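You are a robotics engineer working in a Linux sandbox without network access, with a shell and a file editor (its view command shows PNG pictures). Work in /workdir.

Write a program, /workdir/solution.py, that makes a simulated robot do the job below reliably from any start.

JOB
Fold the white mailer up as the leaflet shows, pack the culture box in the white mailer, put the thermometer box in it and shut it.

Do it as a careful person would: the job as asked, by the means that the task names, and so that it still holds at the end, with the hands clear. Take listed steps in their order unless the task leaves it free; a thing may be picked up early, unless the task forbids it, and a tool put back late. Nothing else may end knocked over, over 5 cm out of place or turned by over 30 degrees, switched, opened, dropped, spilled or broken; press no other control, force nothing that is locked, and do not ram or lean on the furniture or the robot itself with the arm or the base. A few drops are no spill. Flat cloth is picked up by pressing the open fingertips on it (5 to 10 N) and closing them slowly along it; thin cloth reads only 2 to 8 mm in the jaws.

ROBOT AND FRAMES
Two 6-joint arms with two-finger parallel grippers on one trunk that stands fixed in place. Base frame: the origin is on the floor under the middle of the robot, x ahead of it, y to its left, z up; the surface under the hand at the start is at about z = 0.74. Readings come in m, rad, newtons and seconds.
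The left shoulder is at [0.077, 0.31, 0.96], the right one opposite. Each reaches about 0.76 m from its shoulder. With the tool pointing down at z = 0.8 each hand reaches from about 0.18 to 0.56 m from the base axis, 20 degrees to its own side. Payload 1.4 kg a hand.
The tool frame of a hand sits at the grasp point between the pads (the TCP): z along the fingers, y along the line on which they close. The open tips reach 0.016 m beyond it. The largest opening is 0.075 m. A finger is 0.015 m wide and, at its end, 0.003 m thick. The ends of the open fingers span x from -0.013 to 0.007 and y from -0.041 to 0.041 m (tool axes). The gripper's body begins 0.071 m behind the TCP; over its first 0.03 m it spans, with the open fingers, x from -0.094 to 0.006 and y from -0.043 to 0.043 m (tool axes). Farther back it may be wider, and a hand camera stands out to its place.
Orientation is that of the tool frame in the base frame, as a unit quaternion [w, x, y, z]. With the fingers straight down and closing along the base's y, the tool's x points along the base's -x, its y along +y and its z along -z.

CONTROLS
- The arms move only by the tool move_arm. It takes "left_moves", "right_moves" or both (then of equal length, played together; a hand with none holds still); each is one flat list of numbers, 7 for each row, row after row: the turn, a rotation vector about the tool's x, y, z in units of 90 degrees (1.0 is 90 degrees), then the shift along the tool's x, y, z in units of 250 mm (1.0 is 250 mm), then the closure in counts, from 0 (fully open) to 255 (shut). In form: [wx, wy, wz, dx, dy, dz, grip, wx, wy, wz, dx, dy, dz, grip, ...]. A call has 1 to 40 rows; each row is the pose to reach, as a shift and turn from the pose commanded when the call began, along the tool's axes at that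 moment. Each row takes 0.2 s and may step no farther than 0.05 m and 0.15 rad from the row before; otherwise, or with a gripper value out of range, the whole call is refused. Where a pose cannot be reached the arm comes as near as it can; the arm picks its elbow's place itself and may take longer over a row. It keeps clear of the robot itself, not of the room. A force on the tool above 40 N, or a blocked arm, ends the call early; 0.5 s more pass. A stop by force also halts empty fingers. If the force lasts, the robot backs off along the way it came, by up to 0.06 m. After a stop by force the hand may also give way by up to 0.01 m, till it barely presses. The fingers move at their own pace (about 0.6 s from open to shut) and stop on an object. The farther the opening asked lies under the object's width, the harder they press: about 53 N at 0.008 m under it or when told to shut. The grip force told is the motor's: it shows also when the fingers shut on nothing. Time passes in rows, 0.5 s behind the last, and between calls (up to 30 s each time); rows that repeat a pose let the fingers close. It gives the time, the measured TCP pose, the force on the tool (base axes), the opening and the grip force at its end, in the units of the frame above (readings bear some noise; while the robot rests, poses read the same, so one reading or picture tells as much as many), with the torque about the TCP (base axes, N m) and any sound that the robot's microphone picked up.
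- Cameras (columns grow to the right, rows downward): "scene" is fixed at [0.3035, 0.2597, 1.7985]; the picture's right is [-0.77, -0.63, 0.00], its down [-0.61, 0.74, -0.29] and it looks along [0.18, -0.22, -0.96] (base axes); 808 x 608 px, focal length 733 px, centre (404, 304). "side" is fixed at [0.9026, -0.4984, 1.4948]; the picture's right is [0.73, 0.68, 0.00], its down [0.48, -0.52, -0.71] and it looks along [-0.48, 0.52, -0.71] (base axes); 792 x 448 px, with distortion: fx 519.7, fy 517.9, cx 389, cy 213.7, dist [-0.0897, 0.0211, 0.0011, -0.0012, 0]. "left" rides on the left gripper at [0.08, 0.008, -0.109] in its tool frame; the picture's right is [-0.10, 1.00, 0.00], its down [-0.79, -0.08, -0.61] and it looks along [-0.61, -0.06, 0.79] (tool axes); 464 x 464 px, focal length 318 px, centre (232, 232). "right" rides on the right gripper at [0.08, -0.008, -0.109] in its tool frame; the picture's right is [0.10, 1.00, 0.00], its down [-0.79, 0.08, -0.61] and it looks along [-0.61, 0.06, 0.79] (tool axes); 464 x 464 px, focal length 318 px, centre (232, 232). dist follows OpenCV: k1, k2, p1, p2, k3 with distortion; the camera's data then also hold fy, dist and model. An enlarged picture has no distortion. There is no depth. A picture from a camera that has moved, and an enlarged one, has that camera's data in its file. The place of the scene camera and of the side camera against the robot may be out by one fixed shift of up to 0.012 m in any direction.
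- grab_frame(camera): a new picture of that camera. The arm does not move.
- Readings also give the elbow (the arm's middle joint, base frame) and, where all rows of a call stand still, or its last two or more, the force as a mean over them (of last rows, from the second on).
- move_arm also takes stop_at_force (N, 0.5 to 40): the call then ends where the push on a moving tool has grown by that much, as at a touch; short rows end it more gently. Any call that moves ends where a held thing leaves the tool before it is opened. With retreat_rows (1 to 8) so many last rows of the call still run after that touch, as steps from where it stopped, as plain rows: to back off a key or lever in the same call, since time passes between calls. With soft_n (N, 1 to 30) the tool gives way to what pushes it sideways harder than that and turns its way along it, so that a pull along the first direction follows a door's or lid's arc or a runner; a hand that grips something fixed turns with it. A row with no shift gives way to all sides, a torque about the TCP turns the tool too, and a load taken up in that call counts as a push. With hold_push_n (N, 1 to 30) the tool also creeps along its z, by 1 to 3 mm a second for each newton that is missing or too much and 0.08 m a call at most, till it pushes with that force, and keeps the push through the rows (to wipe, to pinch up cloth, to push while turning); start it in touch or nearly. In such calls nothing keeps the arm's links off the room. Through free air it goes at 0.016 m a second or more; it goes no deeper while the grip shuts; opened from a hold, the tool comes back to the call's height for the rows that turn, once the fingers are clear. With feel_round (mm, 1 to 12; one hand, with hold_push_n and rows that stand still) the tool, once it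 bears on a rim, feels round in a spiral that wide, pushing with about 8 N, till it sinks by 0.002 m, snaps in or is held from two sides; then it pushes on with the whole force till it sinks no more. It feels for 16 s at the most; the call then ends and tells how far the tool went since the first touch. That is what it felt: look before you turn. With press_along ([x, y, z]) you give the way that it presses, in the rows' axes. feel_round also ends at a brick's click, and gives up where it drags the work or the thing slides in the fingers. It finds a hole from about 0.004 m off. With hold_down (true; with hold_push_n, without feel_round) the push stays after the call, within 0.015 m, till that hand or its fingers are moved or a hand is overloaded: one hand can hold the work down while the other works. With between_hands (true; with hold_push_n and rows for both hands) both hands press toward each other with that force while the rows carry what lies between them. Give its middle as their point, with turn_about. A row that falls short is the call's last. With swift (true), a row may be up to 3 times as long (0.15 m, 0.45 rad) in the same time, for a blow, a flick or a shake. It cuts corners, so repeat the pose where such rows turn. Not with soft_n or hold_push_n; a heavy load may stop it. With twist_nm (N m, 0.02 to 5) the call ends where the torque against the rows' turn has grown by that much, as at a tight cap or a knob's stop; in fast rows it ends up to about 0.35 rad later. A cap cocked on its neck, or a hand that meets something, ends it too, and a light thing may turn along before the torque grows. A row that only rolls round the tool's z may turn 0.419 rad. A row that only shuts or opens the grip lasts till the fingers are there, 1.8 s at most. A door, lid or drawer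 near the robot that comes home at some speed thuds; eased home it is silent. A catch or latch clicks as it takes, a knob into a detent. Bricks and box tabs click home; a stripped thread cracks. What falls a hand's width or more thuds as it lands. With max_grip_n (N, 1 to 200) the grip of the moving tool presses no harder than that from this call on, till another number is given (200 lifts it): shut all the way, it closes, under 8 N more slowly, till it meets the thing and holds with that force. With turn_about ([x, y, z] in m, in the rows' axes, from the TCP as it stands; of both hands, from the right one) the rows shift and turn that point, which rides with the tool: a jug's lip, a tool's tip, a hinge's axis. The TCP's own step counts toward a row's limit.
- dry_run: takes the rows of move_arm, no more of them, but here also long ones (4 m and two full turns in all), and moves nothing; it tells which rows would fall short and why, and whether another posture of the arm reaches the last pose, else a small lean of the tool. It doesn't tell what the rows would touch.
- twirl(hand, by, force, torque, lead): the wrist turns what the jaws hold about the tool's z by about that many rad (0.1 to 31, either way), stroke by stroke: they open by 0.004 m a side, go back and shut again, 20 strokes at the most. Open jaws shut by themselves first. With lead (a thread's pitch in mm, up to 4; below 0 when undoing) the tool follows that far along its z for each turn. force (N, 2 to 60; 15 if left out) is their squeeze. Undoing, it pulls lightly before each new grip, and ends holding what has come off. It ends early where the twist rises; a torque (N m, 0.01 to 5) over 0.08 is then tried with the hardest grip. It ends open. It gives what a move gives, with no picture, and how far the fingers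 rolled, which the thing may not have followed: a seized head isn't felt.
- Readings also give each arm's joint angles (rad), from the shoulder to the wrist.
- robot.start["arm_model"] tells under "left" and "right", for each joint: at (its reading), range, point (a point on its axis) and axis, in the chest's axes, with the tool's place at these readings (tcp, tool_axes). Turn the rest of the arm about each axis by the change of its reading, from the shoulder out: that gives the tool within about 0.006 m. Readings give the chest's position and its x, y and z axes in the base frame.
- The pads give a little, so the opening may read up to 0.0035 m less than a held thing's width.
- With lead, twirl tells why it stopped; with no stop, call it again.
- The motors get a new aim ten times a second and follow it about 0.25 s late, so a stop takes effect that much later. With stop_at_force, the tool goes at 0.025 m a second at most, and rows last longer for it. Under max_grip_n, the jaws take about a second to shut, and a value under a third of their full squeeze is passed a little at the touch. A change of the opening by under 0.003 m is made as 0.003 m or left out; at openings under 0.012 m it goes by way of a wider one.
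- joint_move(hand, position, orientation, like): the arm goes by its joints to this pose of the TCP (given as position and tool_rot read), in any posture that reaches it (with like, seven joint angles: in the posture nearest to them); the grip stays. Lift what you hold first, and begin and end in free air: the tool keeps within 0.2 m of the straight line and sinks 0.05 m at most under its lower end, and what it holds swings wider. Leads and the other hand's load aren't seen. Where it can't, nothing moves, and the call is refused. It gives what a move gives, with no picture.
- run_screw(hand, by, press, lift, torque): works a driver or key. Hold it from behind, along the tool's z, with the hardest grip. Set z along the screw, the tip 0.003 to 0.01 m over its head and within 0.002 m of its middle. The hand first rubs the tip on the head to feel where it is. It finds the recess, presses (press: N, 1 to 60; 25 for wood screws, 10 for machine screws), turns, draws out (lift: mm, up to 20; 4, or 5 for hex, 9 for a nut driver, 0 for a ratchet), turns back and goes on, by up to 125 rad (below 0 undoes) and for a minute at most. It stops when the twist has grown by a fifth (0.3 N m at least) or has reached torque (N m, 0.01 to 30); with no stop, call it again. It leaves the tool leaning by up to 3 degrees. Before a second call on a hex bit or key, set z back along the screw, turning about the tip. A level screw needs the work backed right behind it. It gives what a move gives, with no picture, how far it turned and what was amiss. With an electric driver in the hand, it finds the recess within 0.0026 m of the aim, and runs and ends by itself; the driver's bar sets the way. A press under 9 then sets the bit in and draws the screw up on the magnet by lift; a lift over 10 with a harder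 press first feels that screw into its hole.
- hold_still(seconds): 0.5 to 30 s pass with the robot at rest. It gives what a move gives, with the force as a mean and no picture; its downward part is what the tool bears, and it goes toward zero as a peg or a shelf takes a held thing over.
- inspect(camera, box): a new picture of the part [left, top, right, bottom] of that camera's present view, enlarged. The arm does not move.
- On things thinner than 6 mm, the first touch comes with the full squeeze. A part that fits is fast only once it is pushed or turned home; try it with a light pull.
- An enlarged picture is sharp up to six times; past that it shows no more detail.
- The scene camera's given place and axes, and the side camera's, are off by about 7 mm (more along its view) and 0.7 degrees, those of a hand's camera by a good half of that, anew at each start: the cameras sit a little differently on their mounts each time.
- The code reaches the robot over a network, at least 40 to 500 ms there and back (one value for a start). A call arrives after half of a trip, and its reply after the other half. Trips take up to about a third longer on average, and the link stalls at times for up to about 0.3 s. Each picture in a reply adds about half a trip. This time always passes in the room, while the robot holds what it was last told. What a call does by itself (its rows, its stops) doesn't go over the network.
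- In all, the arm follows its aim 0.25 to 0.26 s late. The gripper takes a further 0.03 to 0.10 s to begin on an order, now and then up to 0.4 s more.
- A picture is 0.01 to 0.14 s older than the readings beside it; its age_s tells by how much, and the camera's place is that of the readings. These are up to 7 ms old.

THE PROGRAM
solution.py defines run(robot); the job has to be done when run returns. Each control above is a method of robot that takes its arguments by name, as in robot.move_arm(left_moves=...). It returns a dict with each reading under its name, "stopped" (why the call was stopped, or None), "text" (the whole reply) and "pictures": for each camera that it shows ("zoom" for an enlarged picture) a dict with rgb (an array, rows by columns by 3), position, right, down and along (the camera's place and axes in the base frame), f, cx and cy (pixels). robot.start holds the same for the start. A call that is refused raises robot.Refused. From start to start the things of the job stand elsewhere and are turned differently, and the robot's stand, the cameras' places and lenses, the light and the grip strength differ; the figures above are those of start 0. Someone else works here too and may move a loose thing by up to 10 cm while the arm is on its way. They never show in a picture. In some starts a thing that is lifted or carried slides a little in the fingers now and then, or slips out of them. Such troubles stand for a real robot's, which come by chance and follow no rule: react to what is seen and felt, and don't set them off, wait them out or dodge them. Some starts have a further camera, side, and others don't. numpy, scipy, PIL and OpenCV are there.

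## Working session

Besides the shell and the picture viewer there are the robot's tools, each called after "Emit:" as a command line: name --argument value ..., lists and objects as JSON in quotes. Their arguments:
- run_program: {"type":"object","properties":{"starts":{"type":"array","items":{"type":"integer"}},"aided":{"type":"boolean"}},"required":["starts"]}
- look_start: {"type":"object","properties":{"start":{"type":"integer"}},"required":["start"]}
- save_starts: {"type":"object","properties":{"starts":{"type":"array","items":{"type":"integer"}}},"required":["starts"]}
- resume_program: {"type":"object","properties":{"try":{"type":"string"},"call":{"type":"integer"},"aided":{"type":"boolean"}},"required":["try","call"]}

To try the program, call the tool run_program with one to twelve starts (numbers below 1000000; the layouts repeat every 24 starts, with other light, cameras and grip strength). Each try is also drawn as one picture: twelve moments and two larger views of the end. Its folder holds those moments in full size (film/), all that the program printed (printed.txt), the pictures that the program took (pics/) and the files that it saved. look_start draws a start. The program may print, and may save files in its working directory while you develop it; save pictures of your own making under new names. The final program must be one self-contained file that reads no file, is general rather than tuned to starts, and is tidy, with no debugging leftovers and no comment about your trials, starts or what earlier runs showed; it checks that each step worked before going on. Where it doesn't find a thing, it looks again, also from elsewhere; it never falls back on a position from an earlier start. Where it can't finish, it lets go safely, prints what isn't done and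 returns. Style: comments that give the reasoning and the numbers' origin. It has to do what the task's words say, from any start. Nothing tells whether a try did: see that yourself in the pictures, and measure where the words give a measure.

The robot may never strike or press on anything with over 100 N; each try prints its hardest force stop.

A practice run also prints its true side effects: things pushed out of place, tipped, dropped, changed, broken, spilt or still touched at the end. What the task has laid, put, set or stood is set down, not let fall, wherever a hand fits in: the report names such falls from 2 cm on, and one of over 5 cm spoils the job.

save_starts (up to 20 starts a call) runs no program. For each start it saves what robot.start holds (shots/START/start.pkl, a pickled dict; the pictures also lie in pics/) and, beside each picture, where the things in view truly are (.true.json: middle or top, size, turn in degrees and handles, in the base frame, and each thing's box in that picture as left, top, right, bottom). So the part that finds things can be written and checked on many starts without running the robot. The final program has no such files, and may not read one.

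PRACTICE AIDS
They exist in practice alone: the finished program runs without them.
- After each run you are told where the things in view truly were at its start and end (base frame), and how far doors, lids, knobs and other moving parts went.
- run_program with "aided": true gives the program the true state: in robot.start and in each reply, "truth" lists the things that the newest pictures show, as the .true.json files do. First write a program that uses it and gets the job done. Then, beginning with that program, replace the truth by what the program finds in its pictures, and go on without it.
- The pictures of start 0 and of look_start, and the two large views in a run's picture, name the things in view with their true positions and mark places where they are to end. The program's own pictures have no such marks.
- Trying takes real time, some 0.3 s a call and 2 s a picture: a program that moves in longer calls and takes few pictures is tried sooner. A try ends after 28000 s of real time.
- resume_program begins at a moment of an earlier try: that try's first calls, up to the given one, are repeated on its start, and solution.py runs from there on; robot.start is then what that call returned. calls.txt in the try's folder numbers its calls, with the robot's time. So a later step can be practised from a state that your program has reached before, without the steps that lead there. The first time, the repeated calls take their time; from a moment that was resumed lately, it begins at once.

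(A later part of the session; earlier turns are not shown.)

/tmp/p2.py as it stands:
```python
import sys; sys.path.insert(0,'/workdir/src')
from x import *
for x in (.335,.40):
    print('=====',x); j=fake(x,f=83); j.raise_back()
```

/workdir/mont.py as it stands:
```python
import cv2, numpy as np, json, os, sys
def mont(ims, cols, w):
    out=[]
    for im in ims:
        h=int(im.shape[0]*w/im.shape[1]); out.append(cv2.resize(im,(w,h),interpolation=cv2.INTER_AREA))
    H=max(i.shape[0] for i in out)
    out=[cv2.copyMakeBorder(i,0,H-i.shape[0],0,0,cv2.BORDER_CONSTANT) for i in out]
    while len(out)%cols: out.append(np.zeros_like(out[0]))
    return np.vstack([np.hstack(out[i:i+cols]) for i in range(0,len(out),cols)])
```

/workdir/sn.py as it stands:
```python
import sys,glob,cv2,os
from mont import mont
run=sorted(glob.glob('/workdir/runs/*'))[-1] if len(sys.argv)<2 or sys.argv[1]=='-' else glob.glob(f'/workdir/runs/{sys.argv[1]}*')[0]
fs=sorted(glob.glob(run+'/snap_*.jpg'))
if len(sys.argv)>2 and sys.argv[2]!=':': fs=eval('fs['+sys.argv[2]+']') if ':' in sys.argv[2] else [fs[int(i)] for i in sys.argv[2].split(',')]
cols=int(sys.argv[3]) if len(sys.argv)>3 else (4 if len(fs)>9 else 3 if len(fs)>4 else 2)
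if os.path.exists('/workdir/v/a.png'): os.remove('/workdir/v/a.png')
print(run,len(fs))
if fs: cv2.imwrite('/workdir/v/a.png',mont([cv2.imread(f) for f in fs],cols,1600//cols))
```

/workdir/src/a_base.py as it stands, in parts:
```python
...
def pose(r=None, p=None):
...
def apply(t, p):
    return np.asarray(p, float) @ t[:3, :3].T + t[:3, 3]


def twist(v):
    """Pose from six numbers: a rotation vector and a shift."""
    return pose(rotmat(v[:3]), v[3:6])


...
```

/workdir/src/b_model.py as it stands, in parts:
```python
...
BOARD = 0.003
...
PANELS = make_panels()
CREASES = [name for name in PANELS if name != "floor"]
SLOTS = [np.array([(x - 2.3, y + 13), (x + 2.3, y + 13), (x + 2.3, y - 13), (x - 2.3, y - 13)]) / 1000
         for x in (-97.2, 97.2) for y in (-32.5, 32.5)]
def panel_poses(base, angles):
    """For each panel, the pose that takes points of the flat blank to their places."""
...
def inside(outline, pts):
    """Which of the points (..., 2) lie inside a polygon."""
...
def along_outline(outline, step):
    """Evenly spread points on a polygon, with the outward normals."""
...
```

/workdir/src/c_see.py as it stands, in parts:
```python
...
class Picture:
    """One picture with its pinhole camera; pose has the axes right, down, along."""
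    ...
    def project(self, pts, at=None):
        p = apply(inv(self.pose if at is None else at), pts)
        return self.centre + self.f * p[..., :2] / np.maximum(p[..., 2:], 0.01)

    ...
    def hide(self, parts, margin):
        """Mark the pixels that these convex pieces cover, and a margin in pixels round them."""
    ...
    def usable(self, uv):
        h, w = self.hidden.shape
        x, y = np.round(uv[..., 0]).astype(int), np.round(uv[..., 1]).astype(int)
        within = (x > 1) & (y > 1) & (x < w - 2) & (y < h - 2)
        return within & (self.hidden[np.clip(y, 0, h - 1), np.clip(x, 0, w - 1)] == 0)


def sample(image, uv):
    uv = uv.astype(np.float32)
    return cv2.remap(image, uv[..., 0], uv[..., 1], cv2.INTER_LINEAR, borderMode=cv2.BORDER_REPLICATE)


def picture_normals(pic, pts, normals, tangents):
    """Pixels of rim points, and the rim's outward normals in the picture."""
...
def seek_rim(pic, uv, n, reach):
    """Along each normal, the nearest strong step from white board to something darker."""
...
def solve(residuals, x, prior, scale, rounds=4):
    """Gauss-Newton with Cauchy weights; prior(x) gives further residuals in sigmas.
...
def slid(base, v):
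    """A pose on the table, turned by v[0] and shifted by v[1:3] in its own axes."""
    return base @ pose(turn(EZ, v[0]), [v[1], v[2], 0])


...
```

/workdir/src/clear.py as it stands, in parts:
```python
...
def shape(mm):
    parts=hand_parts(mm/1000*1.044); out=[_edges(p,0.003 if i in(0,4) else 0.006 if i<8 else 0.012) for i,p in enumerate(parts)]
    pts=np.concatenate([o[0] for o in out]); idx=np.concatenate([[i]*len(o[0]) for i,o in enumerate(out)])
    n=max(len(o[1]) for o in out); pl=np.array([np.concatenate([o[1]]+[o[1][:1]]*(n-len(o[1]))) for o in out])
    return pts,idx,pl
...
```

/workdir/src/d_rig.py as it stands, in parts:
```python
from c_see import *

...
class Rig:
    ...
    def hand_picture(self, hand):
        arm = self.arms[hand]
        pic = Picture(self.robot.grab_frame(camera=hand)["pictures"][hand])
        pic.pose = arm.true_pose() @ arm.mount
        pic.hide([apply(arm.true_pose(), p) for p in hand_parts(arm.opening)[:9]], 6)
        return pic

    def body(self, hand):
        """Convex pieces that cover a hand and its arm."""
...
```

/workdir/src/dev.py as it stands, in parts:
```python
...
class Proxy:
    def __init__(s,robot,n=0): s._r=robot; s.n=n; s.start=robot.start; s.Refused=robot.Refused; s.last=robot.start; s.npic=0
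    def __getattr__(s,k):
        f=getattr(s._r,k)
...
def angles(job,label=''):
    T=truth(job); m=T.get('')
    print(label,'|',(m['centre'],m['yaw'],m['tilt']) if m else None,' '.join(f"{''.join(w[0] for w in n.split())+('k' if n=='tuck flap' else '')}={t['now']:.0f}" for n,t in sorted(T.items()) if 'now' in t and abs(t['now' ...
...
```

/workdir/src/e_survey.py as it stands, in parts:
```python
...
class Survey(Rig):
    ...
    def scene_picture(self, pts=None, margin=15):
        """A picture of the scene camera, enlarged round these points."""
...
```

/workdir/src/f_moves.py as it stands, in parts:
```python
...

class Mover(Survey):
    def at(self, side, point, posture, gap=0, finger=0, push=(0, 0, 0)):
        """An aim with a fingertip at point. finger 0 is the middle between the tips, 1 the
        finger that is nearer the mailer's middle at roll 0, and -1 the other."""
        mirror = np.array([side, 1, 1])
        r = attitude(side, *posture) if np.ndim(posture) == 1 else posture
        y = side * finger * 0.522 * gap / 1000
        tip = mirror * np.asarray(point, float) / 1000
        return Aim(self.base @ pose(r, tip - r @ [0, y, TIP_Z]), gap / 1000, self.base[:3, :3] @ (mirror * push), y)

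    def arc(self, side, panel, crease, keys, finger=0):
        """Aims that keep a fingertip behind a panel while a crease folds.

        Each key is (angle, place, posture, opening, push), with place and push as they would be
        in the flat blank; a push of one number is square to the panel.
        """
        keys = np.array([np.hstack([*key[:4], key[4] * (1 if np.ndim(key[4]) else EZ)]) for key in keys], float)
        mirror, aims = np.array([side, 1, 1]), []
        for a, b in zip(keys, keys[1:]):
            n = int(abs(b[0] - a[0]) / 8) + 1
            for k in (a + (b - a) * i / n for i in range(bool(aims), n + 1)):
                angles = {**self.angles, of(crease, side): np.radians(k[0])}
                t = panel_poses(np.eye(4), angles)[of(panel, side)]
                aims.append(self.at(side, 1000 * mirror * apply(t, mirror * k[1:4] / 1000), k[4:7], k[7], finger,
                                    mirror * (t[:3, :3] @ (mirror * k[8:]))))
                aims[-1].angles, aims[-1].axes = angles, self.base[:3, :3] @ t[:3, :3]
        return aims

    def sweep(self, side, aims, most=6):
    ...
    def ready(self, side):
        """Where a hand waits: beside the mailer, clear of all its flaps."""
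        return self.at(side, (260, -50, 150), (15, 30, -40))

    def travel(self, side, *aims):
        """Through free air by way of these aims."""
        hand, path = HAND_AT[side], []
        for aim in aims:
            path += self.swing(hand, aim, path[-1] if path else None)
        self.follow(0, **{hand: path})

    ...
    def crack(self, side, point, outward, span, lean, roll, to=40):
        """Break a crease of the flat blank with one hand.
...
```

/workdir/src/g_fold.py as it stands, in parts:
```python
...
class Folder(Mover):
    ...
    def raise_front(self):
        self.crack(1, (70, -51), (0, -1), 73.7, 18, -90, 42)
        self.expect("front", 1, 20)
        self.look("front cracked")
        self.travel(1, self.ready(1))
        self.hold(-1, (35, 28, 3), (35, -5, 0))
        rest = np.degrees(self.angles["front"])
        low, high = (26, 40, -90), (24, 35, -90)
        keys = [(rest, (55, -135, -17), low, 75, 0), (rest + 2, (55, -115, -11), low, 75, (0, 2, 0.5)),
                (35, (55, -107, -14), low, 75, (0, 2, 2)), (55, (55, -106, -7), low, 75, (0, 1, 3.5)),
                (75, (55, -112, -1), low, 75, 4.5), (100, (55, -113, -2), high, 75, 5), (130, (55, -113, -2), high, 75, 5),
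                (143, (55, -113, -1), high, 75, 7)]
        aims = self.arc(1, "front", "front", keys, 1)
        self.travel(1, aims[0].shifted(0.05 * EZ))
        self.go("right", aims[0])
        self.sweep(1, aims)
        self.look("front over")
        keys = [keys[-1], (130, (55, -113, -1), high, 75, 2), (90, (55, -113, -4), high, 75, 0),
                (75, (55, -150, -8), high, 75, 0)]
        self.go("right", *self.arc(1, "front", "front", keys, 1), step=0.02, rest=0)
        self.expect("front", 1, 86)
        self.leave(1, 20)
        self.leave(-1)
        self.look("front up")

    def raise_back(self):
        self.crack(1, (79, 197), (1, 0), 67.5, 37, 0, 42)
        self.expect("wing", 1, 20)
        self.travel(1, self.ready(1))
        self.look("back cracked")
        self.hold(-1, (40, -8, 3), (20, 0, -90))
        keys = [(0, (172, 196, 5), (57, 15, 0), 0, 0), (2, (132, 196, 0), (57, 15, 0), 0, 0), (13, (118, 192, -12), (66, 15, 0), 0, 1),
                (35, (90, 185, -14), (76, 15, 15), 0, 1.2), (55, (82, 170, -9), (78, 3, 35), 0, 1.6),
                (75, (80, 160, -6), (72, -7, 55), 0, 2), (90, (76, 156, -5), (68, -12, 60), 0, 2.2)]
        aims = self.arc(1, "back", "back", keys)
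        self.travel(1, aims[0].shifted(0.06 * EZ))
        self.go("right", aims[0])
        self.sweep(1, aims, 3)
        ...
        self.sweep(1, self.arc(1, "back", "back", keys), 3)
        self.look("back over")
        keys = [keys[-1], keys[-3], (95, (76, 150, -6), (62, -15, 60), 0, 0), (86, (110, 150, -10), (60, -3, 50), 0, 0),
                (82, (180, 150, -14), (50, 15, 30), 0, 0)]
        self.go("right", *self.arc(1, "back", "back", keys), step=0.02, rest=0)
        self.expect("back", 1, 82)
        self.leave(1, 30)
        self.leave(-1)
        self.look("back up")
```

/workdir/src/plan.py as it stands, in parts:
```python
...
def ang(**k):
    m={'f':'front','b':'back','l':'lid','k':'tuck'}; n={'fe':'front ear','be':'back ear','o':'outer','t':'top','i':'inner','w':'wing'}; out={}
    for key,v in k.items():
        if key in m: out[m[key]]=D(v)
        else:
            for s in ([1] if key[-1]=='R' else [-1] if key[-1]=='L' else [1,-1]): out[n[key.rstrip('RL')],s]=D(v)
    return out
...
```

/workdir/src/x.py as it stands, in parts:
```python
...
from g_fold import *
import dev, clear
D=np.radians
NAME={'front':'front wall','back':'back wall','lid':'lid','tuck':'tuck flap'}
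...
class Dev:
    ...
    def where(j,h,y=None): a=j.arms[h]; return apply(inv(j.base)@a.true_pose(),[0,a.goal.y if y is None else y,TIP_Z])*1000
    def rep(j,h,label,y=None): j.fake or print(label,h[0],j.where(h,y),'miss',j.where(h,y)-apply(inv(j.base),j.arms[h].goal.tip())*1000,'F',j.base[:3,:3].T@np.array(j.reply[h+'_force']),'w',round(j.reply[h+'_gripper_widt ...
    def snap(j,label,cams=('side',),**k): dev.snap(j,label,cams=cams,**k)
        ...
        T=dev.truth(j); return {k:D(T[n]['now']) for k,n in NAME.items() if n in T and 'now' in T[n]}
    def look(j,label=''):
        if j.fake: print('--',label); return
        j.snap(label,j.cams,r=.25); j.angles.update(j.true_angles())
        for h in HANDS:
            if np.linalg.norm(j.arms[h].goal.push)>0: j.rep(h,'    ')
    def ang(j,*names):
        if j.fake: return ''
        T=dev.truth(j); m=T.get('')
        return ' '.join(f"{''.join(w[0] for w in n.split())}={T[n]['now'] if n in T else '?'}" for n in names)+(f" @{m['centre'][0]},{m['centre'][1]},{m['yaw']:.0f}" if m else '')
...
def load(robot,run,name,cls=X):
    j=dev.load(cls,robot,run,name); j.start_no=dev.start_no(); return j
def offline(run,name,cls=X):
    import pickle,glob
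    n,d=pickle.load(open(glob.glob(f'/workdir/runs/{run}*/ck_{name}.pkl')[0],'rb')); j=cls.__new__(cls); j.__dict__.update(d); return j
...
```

Emit:
resume_program --try "runs/028_start12" --call 78 --aided true

```text
start 12: the program crashed; ended at 169 s after 4 calls; force stops 0; side effects: kit box lid is still touched; kit box right dust is still touched; picture: runs/032_start12/film.png
truly, at the start (base frame, m): white mailer middle [0.395, 0.006, 0.741], turned -90.0 degrees; culture box middle [0.415, 0.313, 0.749], turned 2.0 degrees; white mailer inside top [0.399, 0.006, 0.743], turned -90.0 degrees; thermometer box middle [0.505, -0.293, 0.749], turned -89.0 degrees; white mailer right front ear middle [0.304, -0.122, 0.741], turned to -0.0 degrees (shut 90.0, open 0.0); white mailer left inner wall middle [0.395, 0.21, 0.741], turned to 0.0 degrees (shut 90.0, open 0.0); white mailer left wall top middle [0.395, 0.175, 0.741], turned to 0.0 degrees (shut 90.0, open 0.0); white mailer left outer wall middle [0.395, 0.141, 0.741], turned to 0.0 degrees (shut 90.0, open 0.0); white mailer right outer wall middle [0.396, -0.129, 0.741], turned to 0.0 degrees (shut 90.0, open 0.0); white mailer left front ear middle [0.303, 0.133, 0.741], turned to -0.0 degrees (shut 90.0, open 0.0); white mailer right wall top middle [0.396, -0.164, 0.741], turned to 0.0 degrees (shut 90.0, open 0.0); white mailer front wall middle [0.303, 0.005, 0.741], turned to 0.0 degrees (shut 90.0, open 0.0); white mailer right inner wall middle [0.396, -0.199, 0.741], turned to 0.0 degrees (shut 90.0, open 0.0); white mailer left back ear middle [0.487, 0.133, 0.741], turned to 0.0 degrees (shut 90.0, open 0.0); white mailer right back ear middle [0.487, -0.121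, 0.741], turned to 0.0 degrees (shut 90.0, open 0.0); white mailer back wall middle [0.488, 0.006, 0.741], turned to -0.0 degrees (shut 90.0, open 0.0)
truly, at the end (base frame, m): white mailer middle [0.397, 0.004, 0.742], turned -90.0 degrees; culture box middle [0.415, 0.313, 0.749], turned 2.0 degrees; white mailer inside top [0.401, 0.004, 0.743], turned -90.0 degrees; thermometer box middle [0.505, -0.293, 0.749], turned -89.0 degrees; white mailer right lid wing middle [0.583, -0.11, 0.742], turned to 0.4 degrees (shut 90.0, open 0.0); white mailer right back ear middle [0.49, -0.122, 0.742], turned to 0.1 degrees (shut 90.0, open 0.0); white mailer lid middle [0.582, 0.006, 0.741], turned to 0.0 degrees (shut 90.0, open 0.0); white mailer tuck flap middle [0.669, 0.006, 0.742], turned to 0.1 degrees (shut 90.0, open 0.0); white mailer back wall middle [0.49, 0.005, 0.742], turned to -0.0 degrees (shut 90.0, open 0.0); white mailer left inner wall middle [0.396, 0.208, 0.742], turned to -0.2 degrees (shut 90.0, open 0.0); white mailer right outer wall middle [0.398, -0.131, 0.742], turned to 0.0 degrees (shut 90.0, open 0.0); white mailer right wall top middle [0.398, -0.166, 0.742], turned to 0.0 degrees (shut 90.0, open 0.0); white mailer left front ear middle [0.32, 0.129, 0.77], turned to -22.8 degrees (shut 90.0, open 0.0); white mailer left wall top middle [0.396, 0.174, 0.742], turned to -0.3 degrees (shut 90.0, open 0.0); white mailer right inner wall middle [0.399, -0.2, 0.742], turned to 0.0 degrees (shut 90.0, open 0.0); white mailer left outer wall middle [0.396, 0.139, 0.742], turned to 0.3 degrees (shut 90.0, open 0.0)
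truly, parts that move: white mailer right front ear turns from 90 (shut) to 0 (open) degrees: -0 at the start, -37.8 to -0 on the way, -22.8 at the end; white mailer left inner wall turns from 90 (shut) to 0 (open) degrees: 0 at the start, -0.2 to 0 on the way, -0.2 at the end; white mailer left wall top turns from 90 (shut) to 0 (open) degrees: 0 at the start, -0.3 to 0 on the way, -0.3 at the end; white mailer left outer wall turns from 90 (shut) to 0 (open) degrees: 0 at the start, 0 to 0.3 on the way, 0.3 at the end; white mailer right outer wall turns from 90 (shut) to 0 (open) degrees: 0 at the start, 0 to 0.1 on the way, 0 at the end; white mailer left front ear turns from 90 (shut) to 0 (open) degrees: -0 at the start, -37.8 to -0 on the way, -22.8 at the end; white mailer right wall top turns from 90 (shut) to 0 (open) degrees: 0 at the start, 0 to 0 on the way, 0 at the end; white mailer front wall turns from 90 (shut) to 0 (open) degrees: 0 at the start, 0 to 150 on the way, 82.9 at the end
pinched r [ 87. 190.  -6.] miss [ 8. -7. -9.] F [ 1.7 -6.4 27.4] w 64.0 9.3
!! reach -0.07 ('right', 17) of 18 call 83
Traceback (most recent call last):
  File "solution.py", line 5, in run
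    j.raise_back()
    ~~~~~~~~~~~~^^
  File "/workdir/src/g_fold.py", line 34, in raise_back
    self.crack(1, (79, 197), (1, 0), 67.5, 37, 0, 42)
    ~~~~~~~~~~^^^^^^^^^^^^^^^^^^^^^^^^^^^^^^^^^^^^^^^
  File "/workdir/src/f_moves.py", line 125, in crack
    self.go(hand, pinch(-3.5, gap, 12), pinch(to, gap - 3, 12), step=0.008)
    ~~~~~~~^^^^^^^^^^^^^^^^^^^^^^^^^^^^^^^^^^^^^^^^^^^^^^^^^^^^^^^^^^^^^^^^
  File "/workdir/src/x.py", line 62, in go
    j.follow(rest,**{hand:path})
    ~~~~~~~~^^^^^^^^^^^^^^^^^^^^
  File "/workdir/src/x.py", line 47, in follow
    if not j.fake: return super().follow(rest,**paths)
                          ~~~~~~~~~~~~~~^^^^^^^^^^^^^^
  File "/workdir/src/d_rig.py", line 195, in follow
    wanted = {hand: self.commands(self.arms[hand], path) for hand, path in paths.items()}
                    ~~~~~~~~~~~~~^^^^^^^^^^^^^^^^^^^^^^^
  File "/workdir/src/d_rig.py", line 181, in commands
    raise Trouble("the %s hand cannot reach %s" % (arm.hand, np.round(aim.tip(), 3)))
d_rig.Trouble: the right hand cannot reach [ 0.6 -0.1  0.7]
```

```bash
cd /workdir && ls runs/028_start12 runs/028_start12/pics | head -50; python sn.py 028 : 3; python - <<'E'
import pickle,numpy as np
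for k in range(24):
    d=pickle.load(open(f'/workdir/shots/{k}/start.pkl','rb')); p=d['pictures']['scene']
    v=np.array([.37,0,.74])-p['position']; 
    print(k,np.round(p['position'],2),p['rgb'].shape[:2],round(p['f']),'dist',np.linalg.norm(v).round(2),'obliq',np.degrees(np.arctan2(np.hypot(*v[:2]),-v[2])).round(0),'side' in d['pictures'])
E
```

```text
runs/028_start12:
calls.txt
ck_front.pkl
film
film.png
pics
printed.txt
snap_001.jpg
snap_002.jpg
snap_003.jpg
solution.py

runs/028_start12/pics:
070_zoom.json
070_zoom.png
094_zoom.json
094_zoom.png
101_zoom.json
101_zoom.png
/workdir/runs/028_start12 3
0 [0.3  0.26 1.8 ] (608, 808) 733 dist 1.09 obliq 14.0 True
1 [ 0.23 -0.13  1.8 ] (608, 808) 822 dist 1.07 obliq 10.0 True
2 [0.27 0.21 1.84] (608, 808) 518 dist 1.13 obliq 12.0 True
3 [ 0.37 -0.45  1.79] (608, 808) 508 dist 1.15 obliq 23.0 True
4 [ 0.25 -0.24  1.79] (608, 808) 421 dist 1.09 obliq 14.0 True
5 [ 0.28 -0.38  1.85] (608, 808) 809 dist 1.18 obliq 19.0 True
6 [ 0.2  -0.09  2.17] (608, 808) 835 dist 1.44 obliq 8.0 True
7 [ 0.13 -0.08  1.88] (608, 808) 600 dist 1.17 obliq 13.0 True
8 [ 0.27 -0.07  1.89] (608, 808) 811 dist 1.16 obliq 6.0 True
9 [ 0.32 -0.1   1.82] (608, 808) 730 dist 1.08 obliq 6.0 True
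10 [ 0.09 -0.09  1.82] (608, 808) 581 dist 1.12 obliq 15.0 True
11 [0.64 0.06 1.83] (608, 808) 647 dist 1.12 obliq 14.0 True
12 [0.32 0.03 1.77] (608, 808) 667 dist 1.03 obliq 3.0 True
13 [ 0.17 -0.32  2.13] (608, 808) 748 dist 1.44 obliq 15.0 True
14 [0.09 0.15 1.82] (608, 808) 556 dist 1.12 obliq 17.0 True
15 [0.29 0.03 1.81] (608, 808) 632 dist 1.08 obliq 4.0 True
16 [ 0.05 -0.43  2.04] (608, 808) 835 dist 1.41 obliq 22.0 True
17 [ 0.4  -0.04  1.88] (608, 808) 492 dist 1.14 obliq 2.0 True
18 [ 0.3  -0.17  1.85] (608, 808) 710 dist 1.13 obliq 9.0 True
19 [ 0.24 -0.33  1.84] (608, 808) 544 dist 1.16 obliq 18.0 True
20 [ 0.25 -0.39  1.84] (608, 808) 630 dist 1.17 obliq 20.0 True
21 [0.1  0.03 1.78] (608, 808) 611 dist 1.07 obliq 15.0 True
22 [ 0.04 -0.33  2.09] (608, 808) 835 dist 1.43 obliq 19.0 True
23 [ 0.33 -0.36  1.74] (608, 808) 591 dist 1.06 obliq 20.0 True
```

View /workdir/v/a.png

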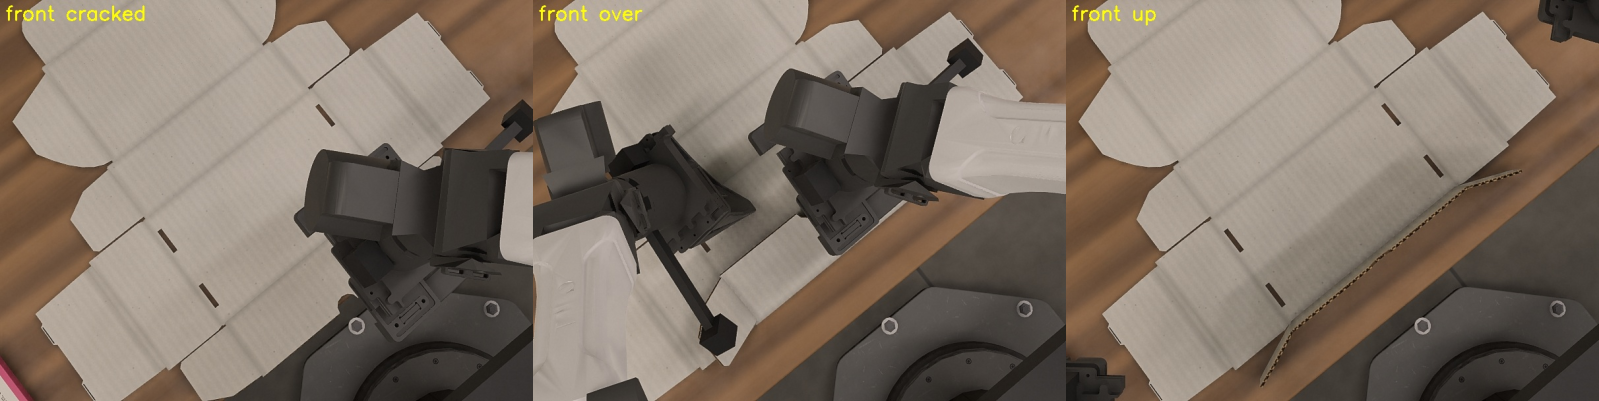

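View /workdir/runs/028_start12/pics/101_zoom.png

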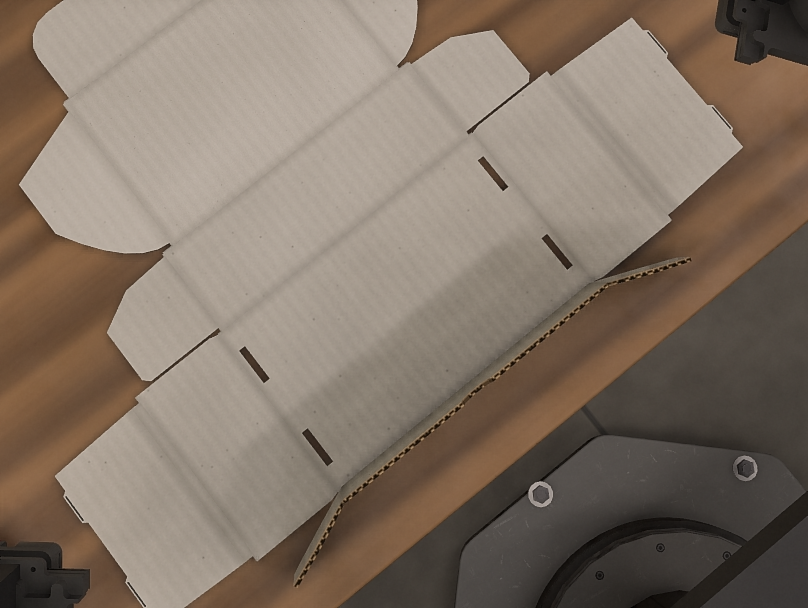

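```bash
cd /workdir && cat > src/c_shape.py <<'E'
from c_see import *

# ------------------------------------------------ the mailer, partly folded
NAMES = list(PANELS)


def lineage(name):
    """A panel and those between it and the floor."""
    return [] if name is None else [name] + lineage(PANELS[name][0])


# MOVED[i, j]: crease j carries panel i.
MOVED = np.array([[crease in lineage(name) for crease in CREASES] for name in NAMES])


def blank_map():
    """Which panel covers each square millimetre of the flat blank (-1 for none)."""
    grid = np.stack(np.meshgrid(np.arange(-320, 320), np.arange(-320, 320), indexing="ij"), -1) / 1000 + 0.0005
    labels = np.full(grid.shape[:2], -1)
    for i, name in enumerate(NAMES):
        labels[inside(PANELS[name][3], grid)] = i
    for slot in SLOTS:
        labels[inside(slot, grid)] = -1
    return labels


BLANK_MAP = blank_map()


def panel_under(pts):
    cells = np.clip(np.floor(pts * 1000) + 320, 0, 639).astype(int)
    return BLANK_MAP[cells[..., 0], cells[..., 1]]


def panel_edges(step=0.005):
    """Points on all panels' edges: place, outward normal, panel, and whether the edge is a cut."""
    found = [along_outline(PANELS[name][3], step) + (i,) for i, name in enumerate(NAMES)]
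    found += [along_outline(slot, step) + (0,) for slot in SLOTS]
    pts, out = (np.concatenate([f[k] for f in found]) for k in (0, 1))
    owner = np.concatenate([np.full(len(f[0]), f[2]) for f in found])
    kin = np.array([[PANELS[a][0] == b or PANELS[b][0] == a or a == b for b in NAMES] + [False] for a in NAMES])
    return np.c_[pts, np.zeros(len(pts))], np.c_[out, np.zeros(len(pts))], owner, ~kin[owner, panel_under(pts + 0.002 * out)]


EDGE_AT, EDGE_OUT, EDGE_OWNER, EDGE_CUT = panel_edges()


def board_depth(pic, poses, uv):
    """How deep in the picture the nearest board lies at these pixels (inf for none)."""
    cameras = np.linalg.inv(poses) @ pic.pose
    rays = np.c_[(uv - pic.centre) / pic.f, np.ones(len(uv))] @ cameras[:, :3, :3].transpose(0, 2, 1)
    eyes = cameras[:, None, :3, 3]
    depth = (np.clip(eyes[..., 2], 0, BOARD) - eyes[..., 2]) / (rays[..., 2] + 1e-12)
    hit = panel_under(eyes[..., :2] + depth[..., None] * rays[..., :2]) == np.arange(len(NAMES))[:, None]
    return np.where(hit & (depth > 0), depth, np.inf).min(0)


def expected_steps(pic, base, angles):
    """Where a picture should step from white board to dark: to the table, or to a cut edge,
    which shows the brown flutes. Gives points, pixels, normals towards the dark, and panels."""
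    poses = panel_poses(base, angles)
    poses = np.array([poses[name] for name in NAMES])
    r, eye = poses[EDGE_OWNER, :3, :3], pic.pose[:3, 3]
    middle = np.einsum("nij,nj->ni", r, EDGE_AT + EZ * BOARD / 2) + poses[EDGE_OWNER, :3, 3]
    out = np.einsum("nij,nj->ni", r, EDGE_OUT)
    face = r[:, :, 2] * np.sign(np.sum(r[:, :, 2] * (eye - middle), 1))[:, None]
    near, far = middle + face * BOARD / 2, middle - face * BOARD / 2
    uv, n = picture_normals(pic, near, out - 0.05 * face * np.sign(np.sum(out * (eye - middle), 1))[:, None],
                            np.cross(face, out))
    far_uv = pic.project(far)
    width = np.maximum(np.sum((far_uv - uv) * n, 1), 0)
    within, beyond = board_depth(pic, poses, np.r_[uv - 2.5 * n, uv + (width[:, None] + 2.5) * n]).reshape(2, -1)
    shown = (np.minimum(within, beyond) > (near - eye) @ pic.pose[:3, 2] - 0.006) & pic.usable(uv)
    band = EDGE_CUT & (width > 1.5)
    first = shown & np.isfinite(within) & (band | np.isinf(beyond) & (EDGE_CUT | (width < 1.5)))
    second = shown & band & np.isfinite(beyond)
    third = shown & ~EDGE_CUT & (width >= 1.5) & np.isinf(beyond)
    return (np.r_[near[first], far[second | third]], np.r_[uv[first], far_uv[second | third]],
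            np.r_[n[first], (n * np.where(second, -1, 1)[:, None])[second | third]],
            np.r_[EDGE_OWNER[first], EDGE_OWNER[second | third]])


def step_strength(pic, uv, n, slack=1.5):
    """1 where a clear step to the dark lies within slack pixels, down to 0 where there is none."""
    offsets = np.arange(-slack - 1.5, slack + 1.51, 1.0)
    v = sample(pic.blue, uv[:, None] + offsets[None, :, None] * n[:, None])
    return np.clip(((v[:, :-3] - v[:, 3:]) / (v[:, :-3] + 25)).max(1) / 0.2, 0, 1)


def fit_shape(pic, base, angles, reaches=(12, 6, 3, 3), spread=0.15):
    """Slide the mailer and turn its creases, by about spread (rad) at most, till it fits a picture."""
    start = np.array([angles.get(name, 0.0) for name in CREASES])
    a = start.copy()
    for reach in reaches:
        pts, uv, n, owner = expected_steps(pic, base, dict(zip(CREASES, a)))
        if len(pts) < 10:
            break
        seen, ok = seek_rim(pic, uv, n, reach)
        poses = panel_poses(base, dict(zip(CREASES, a)))
        pivots = np.array([base[:3, 3]] + [apply(poses[name], PANELS[name][1]) for name in CREASES])
        axes = np.array([EZ] + [poses[name][:3, :3] @ PANELS[name][2] for name in CREASES])
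        swings = np.cross(axes, pts[:, None] - pivots)
        swings[:, 1:] *= MOVED[owner][..., None]
        ways = np.concatenate([swings[:, :1], np.broadcast_to(base[:3, :2].T, (len(pts), 2, 3)), swings[:, 1:]], 1)
        j = np.sum((pic.project(pts[:, None] + 1e-4 * ways) - uv[:, None]) * n[:, None], 2) / 1e-4
        miss = np.sum((seen - uv) * n, 1)
        # Points on one edge err together, so each counts as if it were 3 times less sure.
        scale, x = max(0.7, reach / 4), np.zeros(j.shape[1])
        stiffness = 1 / np.r_[0.1, 0.02, 0.02, np.full(len(a), spread)] ** 2
        for _ in range(4):
            w = ok / (1 + ((miss - j @ x) / scale) ** 2) / (3 * scale) ** 2
            x = np.linalg.solve(j.T @ (w[:, None] * j) + np.diag(stiffness),
                                j.T @ (w * miss) + stiffness * np.r_[0, 0, 0, start - a])
        base, a = slid(base, x), a + x[3:]
    return base, dict(zip(CREASES, a))
E
sed -i 's/^from c_see import \*/from c_shape import */' src/d_rig.py
cat runs/028_start12/pics/101_zoom.json; cat > src/t_shape.py <<'E'
from plan import *
import json,time
def loadpic(f,j):
    d=json.load(open(f[:-4]+'.json')); d['rgb']=cv2.imread(f)[...,::-1]; p=Picture(d); p.pose=j.scene.pose; return p
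def draw(pic,base,A,f='/workdir/v/a.png'):
    pts,uv,n,o=expected_steps(pic,base,A); s=step_strength(pic,uv,n); im=cv2.resize(pic.rgb[...,::-1],None,fx=1.5,fy=1.5,interpolation=cv2.INTER_LINEAR)
    for u,m,v in zip((uv+.5)*1.5-.5,n,s):
        c=(0,int(255*v),int(255*(1-v))); cv2.circle(im,tuple((u*16).astype(int)),24,c,-1,cv2.LINE_AA,4); cv2.line(im,tuple((u*16).astype(int)),tuple(((u+5*m)*16).astype(int)),c,1,cv2.LINE_AA,4)
    if f: cv2.imwrite(f,im)
    return im,s.mean()
if __name__=='__main__':
    j=offline('028','front'); p=loadpic('/workdir/runs/028_start12/pics/101_zoom.png',j)
    for h in HANDS: p.hide(j.body(h),10)
    t=time.time(); b,A=fit_shape(p,j.base,ang(f=80,fe=-15),(25,12,6,3,3)); print(time.time()-t,(inv(j.base)@b)[:2,3]*1000,np.degrees((inv(j.base)@b)[1,0]),{clear.nm(k):round(np.degrees(v),1) for k,v in A.items()})
    print(draw(p,b,A)[1]); t=time.time(); expected_steps(p,b,A); print(time.time()-t,len(EDGE_AT))
E
cd src && python t_shape.py
```

```text
{"position": [0.3222, 0.0329, 1.7709], "right": [-0.6204, -0.7843, 0.0], "down": [-0.7647, 0.6049, -0.2218], "along": [0.174, -0.1376, -0.9751], "f": 1594.2, "cx": 451.8, "cy": 64.9, "age_s": 0.096}0.027584314346313477 [0.5 1.5] 0.29817359066835164 {'front': np.float64(82.1), 'back': np.float64(0.4), 'lid': np.float64(-0.4), 'tuck': np.float64(-0.7), 'outer+': np.float64(1.3), 'top+': np.float64(-1.1), 'inner+': np.float64(-1.4), 'front ear+': np.float64(-22.9), 'back ear+': np.float64(-0.3), 'wing+': np.float64(-0.4), 'outer-': np.float64(1.0), 'top-': np.float64(-1.0), 'inner-': np.float64(-1.3), 'front ear-': np.float64(-22.9), 'back ear-': np.float64(-0.9), 'wing-': np.float64(-0.6)}
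0.9966403
0.003309011459350586 1285
```

View /workdir/v/a.png

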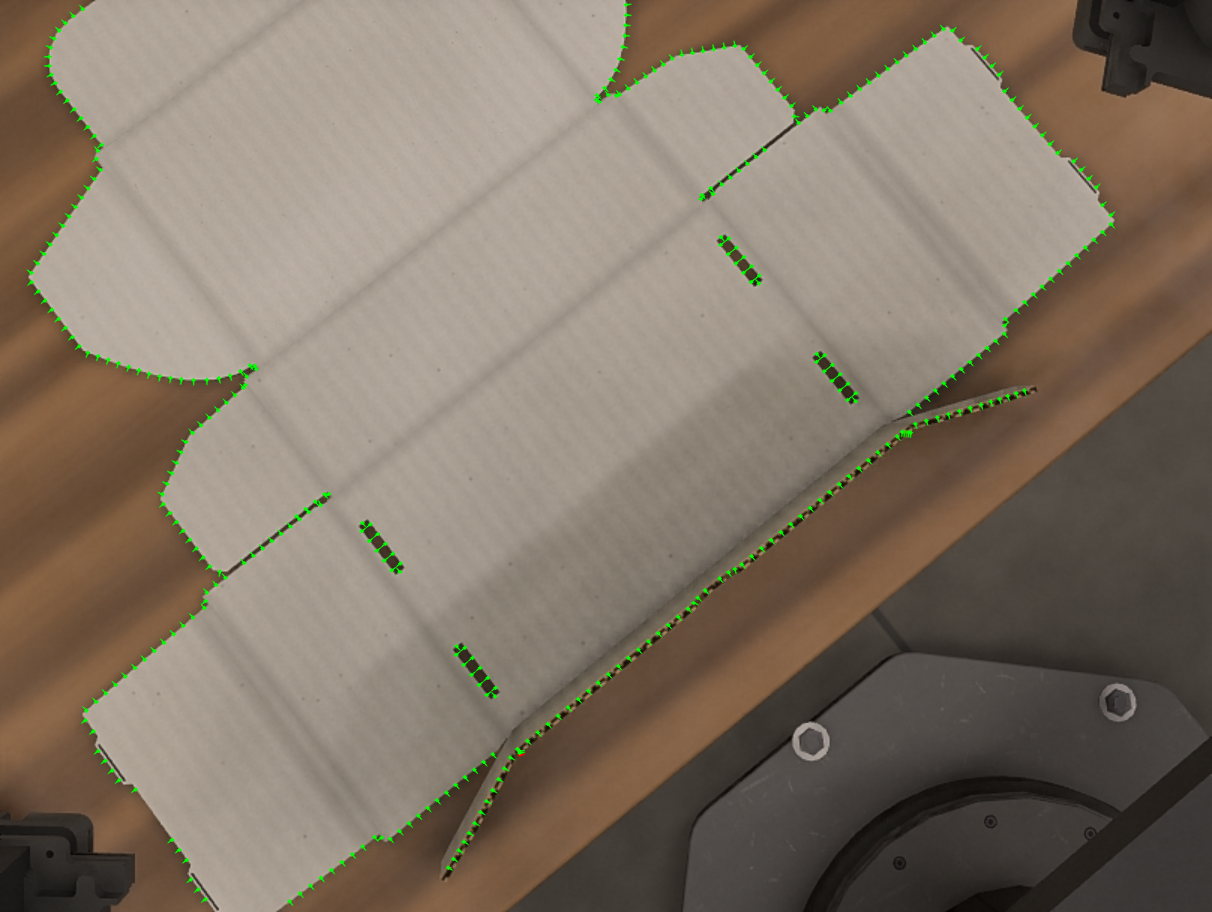

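```bash
cd /workdir && python - <<'E'
s=open('src/c_shape.py').read()
i=s.index('def fit_shape')
s=s[:i]+'''def fit_shape(pics, base, angles, reaches=(12, 6, 3, 3), spread=0.12):
    """Slide the mailer and turn its creases, by about spread (rad) at most, till it fits the
    pictures. The first camera is taken as exact; the others, on the hands, may give a little."""
    start = np.array([angles.get(name, 0.0) for name in CREASES])
    a, count = start.copy(), 3 + len(CREASES)
    pics = [copy.copy(pic) for pic in pics]
    sigma = np.r_[0.1, 0.02, 0.02, np.full(len(a), spread), np.tile([0.005] * 3 + [0.0015] * 3, len(pics) - 1)]
    given = np.zeros(len(sigma) - count)
    for reach in reaches:
        poses = panel_poses(base, dict(zip(CREASES, a)))
        pivots = np.array([base[:3, 3]] + [apply(poses[name], PANELS[name][1]) for name in CREASES])
        axes = np.array([EZ] + [poses[name][:3, :3] @ PANELS[name][2] for name in CREASES])
        rows, misses = [np.zeros((0, len(sigma)))], [[]]
        for k, pic in enumerate(pics):
            pts, uv, n, owner = expected_steps(pic, base, dict(zip(CREASES, a)))
            if len(pts) < 10:
                continue
            seen, ok = seek_rim(pic, uv, n, reach)
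            ways = np.zeros((len(pts), len(sigma), 3))
            swings = np.cross(axes, pts[:, None] - pivots)
            ways[:, 0], ways[:, 1:3], ways[:, 3:count] = swings[:, 0], base[:3, :2].T, swings[:, 1:] * MOVED[owner][..., None]
            if k:
                own = count + 6 * (k - 1)
                ways[:, own:own + 3] = np.cross(pts[:, None] - pic.pose[:3, 3], pic.pose[:3, :3].T)
                ways[:, own + 3:own + 6] = -pic.pose[:3, :3].T
            rows.append(np.sum((pic.project(pts[:, None] + 1e-4 * ways) - uv[:, None]) * n[:, None], 2)[ok] / 1e-4)
            misses.append(np.sum((seen - uv) * n, 1)[ok])
        j, miss = np.concatenate(rows), np.concatenate(misses)
        scale, x = max(0.7, reach / 4), np.zeros(len(sigma))
        for _ in range(4):
            # Points on one edge err together, so each counts as if it were 3 times less sure.
            w = 1 / (1 + ((miss - j @ x) / scale) ** 2) / (3 * scale) ** 2
            x = np.linalg.solve(j.T @ (w[:, None] * j) + np.diag(sigma ** -2),
                                j.T @ (w * miss) + np.r_[0, 0, 0, start - a, -given] / sigma ** 2)
        base, a, given = slid(base, x), a + x[3:count], given + x[count:]
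        for pic, v in zip(pics[1:], x[count:].reshape(-1, 6)):
            pic.pose = pic.pose @ twist(v)
    return Shape(pics, base, dict(zip(CREASES, a)))


class Shape:
    """A pose of the mailer with its creases' angles, and how well the pictures bear it out."""

    def __init__(self, pics, base, angles, slack=1.5):
        self.pics, self.base, self.angles = pics, base, angles
        steps = [expected_steps(pic, base, angles) for pic in pics]
        self.owner = np.concatenate([s[3] for s in steps])
        self.strength = np.concatenate([step_strength(pic, s[1], s[2], slack) for pic, s in zip(pics, steps)])
        self.score = np.sum(self.strength - 0.5)

    def share(self, *names):
        """The share of these panels' edges (of all, if none is named) that the pictures show."""
        mine = np.isin(self.owner, [NAMES.index(name) for name in names or NAMES])
        return self.strength[mine].sum() / max(mine.sum(), 5)

    def searched(self, crease, low, high):
        """The best fit with one crease anywhere between two angles (degrees)."""
        tried = np.radians(np.arange(low, high + 1, 1.5 if crease in ("back", "lid") else 3))
        scores = np.array([Shape(self.pics, self.base, {**self.angles, crease: a}, 3).score for a in tried])
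        padded = np.r_[-np.inf, scores, -np.inf]
        peaks = sorted(np.flatnonzero((scores >= padded[:-2]) & (scores > padded[2:])), key=lambda i: -scores[i])
        fits = [fit_shape(self.pics, self.base, {**self.angles, crease: tried[i]}) for i in peaks[:2]]
        return max([self] + fits, key=lambda shape: shape.score)
'''
s=s.replace('''    offsets = np.arange(-slack - 1.5, slack + 1.51, 1.0)
''','''    if not len(uv):
        return np.zeros(0)
    offsets = np.arange(-slack - 1.5, slack + 1.51, 1.0)
''')
open('src/c_shape.py','w').write(s)

s=open('src/f_moves.py').read()
s=s.replace('''class Mover(Survey):
''','''class Mover(Survey):
    def pictures(self):
        """The mailer as the scene camera and both hands see it."""
        corners = [apply(t, np.c_[PANELS[name][3], 0 * PANELS[name][3][:, 0]])
                   for name, t in panel_poses(self.base, self.angles).items()]
        pics = [self.scene_picture(np.concatenate(corners), 25)]
        for hand, other in (HANDS, HANDS[::-1]):
            pics.append(self.hand_picture(hand))
            pics[-1].hide(self.body(other), 6)
        return pics

    def look(self, *searches):
        """Measure the mailer anew. Each search is (crease, least, most degrees) for a crease
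        that has been worked on; the rest is followed up from where it was."""
        shape = fit_shape(self.pictures(), self.base, self.angles, (20, 12, 6, 3, 3))
        for search in searches:
            shape = shape.searched(*search)
        self.base, self.angles = shape.base, shape.angles
        return shape

''',1)
open('src/f_moves.py','w').write(s)

s=open('src/x.py').read()
i=s.index("    def look(j,label=''):"); k=s.index("    def ang(j,*names)")
s=s[:i]+'''    def pictures(j): j._pics=super().pictures(); return j._pics
    def look(j,*searches,label=None):
        label=label or sys._getframe(1).f_code.co_name+str(sys._getframe(1).f_lineno)
        if j.fake: print('--',label); return
        b0,A0=j.base,dict(j.angles); pics=j.pictures(); T={}
        for r in j.robot.recent[-3:]: T.update({t['name'].replace('white mailer','').strip():t for t in r.get('truth') or []})
        TA={k:D(T[n]['now']) for k,n in NAME.items() if n in T and 'now' in T[n]}
        j.pictures=lambda:pics; shape=super().look(*searches); del j.pictures
        j.robot.npic+=1; pickle.dump((label,[dev.pack(p) for p in pics],b0,A0,searches,TA),open(f'look_{j.robot.npic:03d}.pkl','wb'))
        ims=[cv2.resize(p.rgb[...,::-1],(int(464*p.rgb.shape[1]/p.rgb.shape[0]),464),interpolation=cv2.INTER_AREA) for p in pics]; im=np.hstack(ims); cv2.putText(im,label,(8,30),0,1,(0,255,255),2); cv2.imwrite(f'look_{j.robot.npic:03d}.jpg',im)
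        d=inv(b0)@j.base
        print(label,f'| {shape.share():.2f} moved {d[0,3]*1000:.0f},{d[1,3]*1000:.0f},{np.degrees(d[1,0]):.1f}',' '.join(short(k)+f'={np.degrees(v):.0f}'+(f'({np.degrees(TA[k]):.0f}!)' if abs(TA.get(k,v)-v)>D(3) else '') for k,v in j.angles.items() if abs(v)>D(3) or abs(TA.get(k,0))>D(3)))
        if j.use_truth: j.angles.update(TA)
        return shape
    use_truth=True
    def peek(j,label=''):
        if j.fake: print('--',label); return
        j.snap(label,j.cams,r=.22)
        for h in HANDS:
            if np.linalg.norm(j.arms[h].goal.push)>0: j.rep(h,'    ')
'''+s[k:]
s=s.replace("import dev, clear","import dev, clear, sys, pickle\ndef short(k): return k if isinstance(k,str) else {'front ear':'fe','back ear':'be'}.get(k[0],k[0][0])+'RL'[k[1]<0]")
open('src/x.py','w').write(s)
s=open('src/dev.py').read()
s=s.replace("s.npic=0","s.npic=0; s.recent=[]").replace("s.last=r\n","s.last=r; s.recent=s.recent[-3:]+[r]\n")
s+='''def pack(p):
    import copy; q=copy.copy(p); q.rgb=cv2.imencode('.png',p.rgb)[1]; q.hidden=cv2.imencode('.png',p.hidden)[1]; q.blue=None; return q
def unpack(q):
    q.rgb=cv2.imdecode(q.rgb,-1); q.hidden=cv2.imdecode(q.hidden,-1); q.blue=cv2.GaussianBlur(q.rgb[...,2].astype(np.float32),(0,0),.7); return q
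'''
open('src/dev.py','w').write(s)

s=open('src/g_fold.py').read()
s=s.replace('self.look("front cracked")\n        self.travel(1, self.ready(1))','self.travel(1, self.ready(1))\n        self.look(("front", 0, 45))')
s=s.replace('self.look("front up")','self.look(("front", 0, 110), (("front ear", 1), -40, 20), (("front ear", -1), -40, 20))')
s=s.replace('self.look("back cracked")','self.look((("wing", 1), 0, 45))')
s=s.replace('self.look("back up")','self.look(("back", 0, 110), ("lid", -20, 40), (("back ear", 1), -40, 20), (("back ear", -1), -40, 20))')
s=s.replace('self.look("','self.peek("')
s=s.replace("67.5, 37, 0, 42)","67.5, 39, 0, 38)")
s=s.replace('''        self.crack(1, (79, 197)''','''        self.look()
        self.crack(1, (79, 197)''')
open('src/g_fold.py','w').write(s)
s=open('sn.py').read()
s=s.replace("fs=sorted(glob.glob(run+'/snap_*.jpg'))","fs=sorted(glob.glob(run+'/'+os.environ.get('K','snap')+'_*.jpg'))")
open('sn.py','w').write(s)
E
cat mont.py; python /tmp/p2.py | grep '!!'
```

```text
import cv2, numpy as np, json, os, sys
def mont(ims, cols, w):
    out=[]
    for im in ims:
        h=int(im.shape[0]*w/im.shape[1]); out.append(cv2.resize(im,(w,h),interpolation=cv2.INTER_AREA))
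    H=max(i.shape[0] for i in out)
    out=[cv2.copyMakeBorder(i,0,H-i.shape[0],0,0,cv2.BORDER_CONSTANT) for i in out]
    while len(out)%cols: out.append(np.zeros_like(out[0]))
    return np.vstack([np.hstack(out[i:i+cols]) for i in range(0,len(out),cols)])
```

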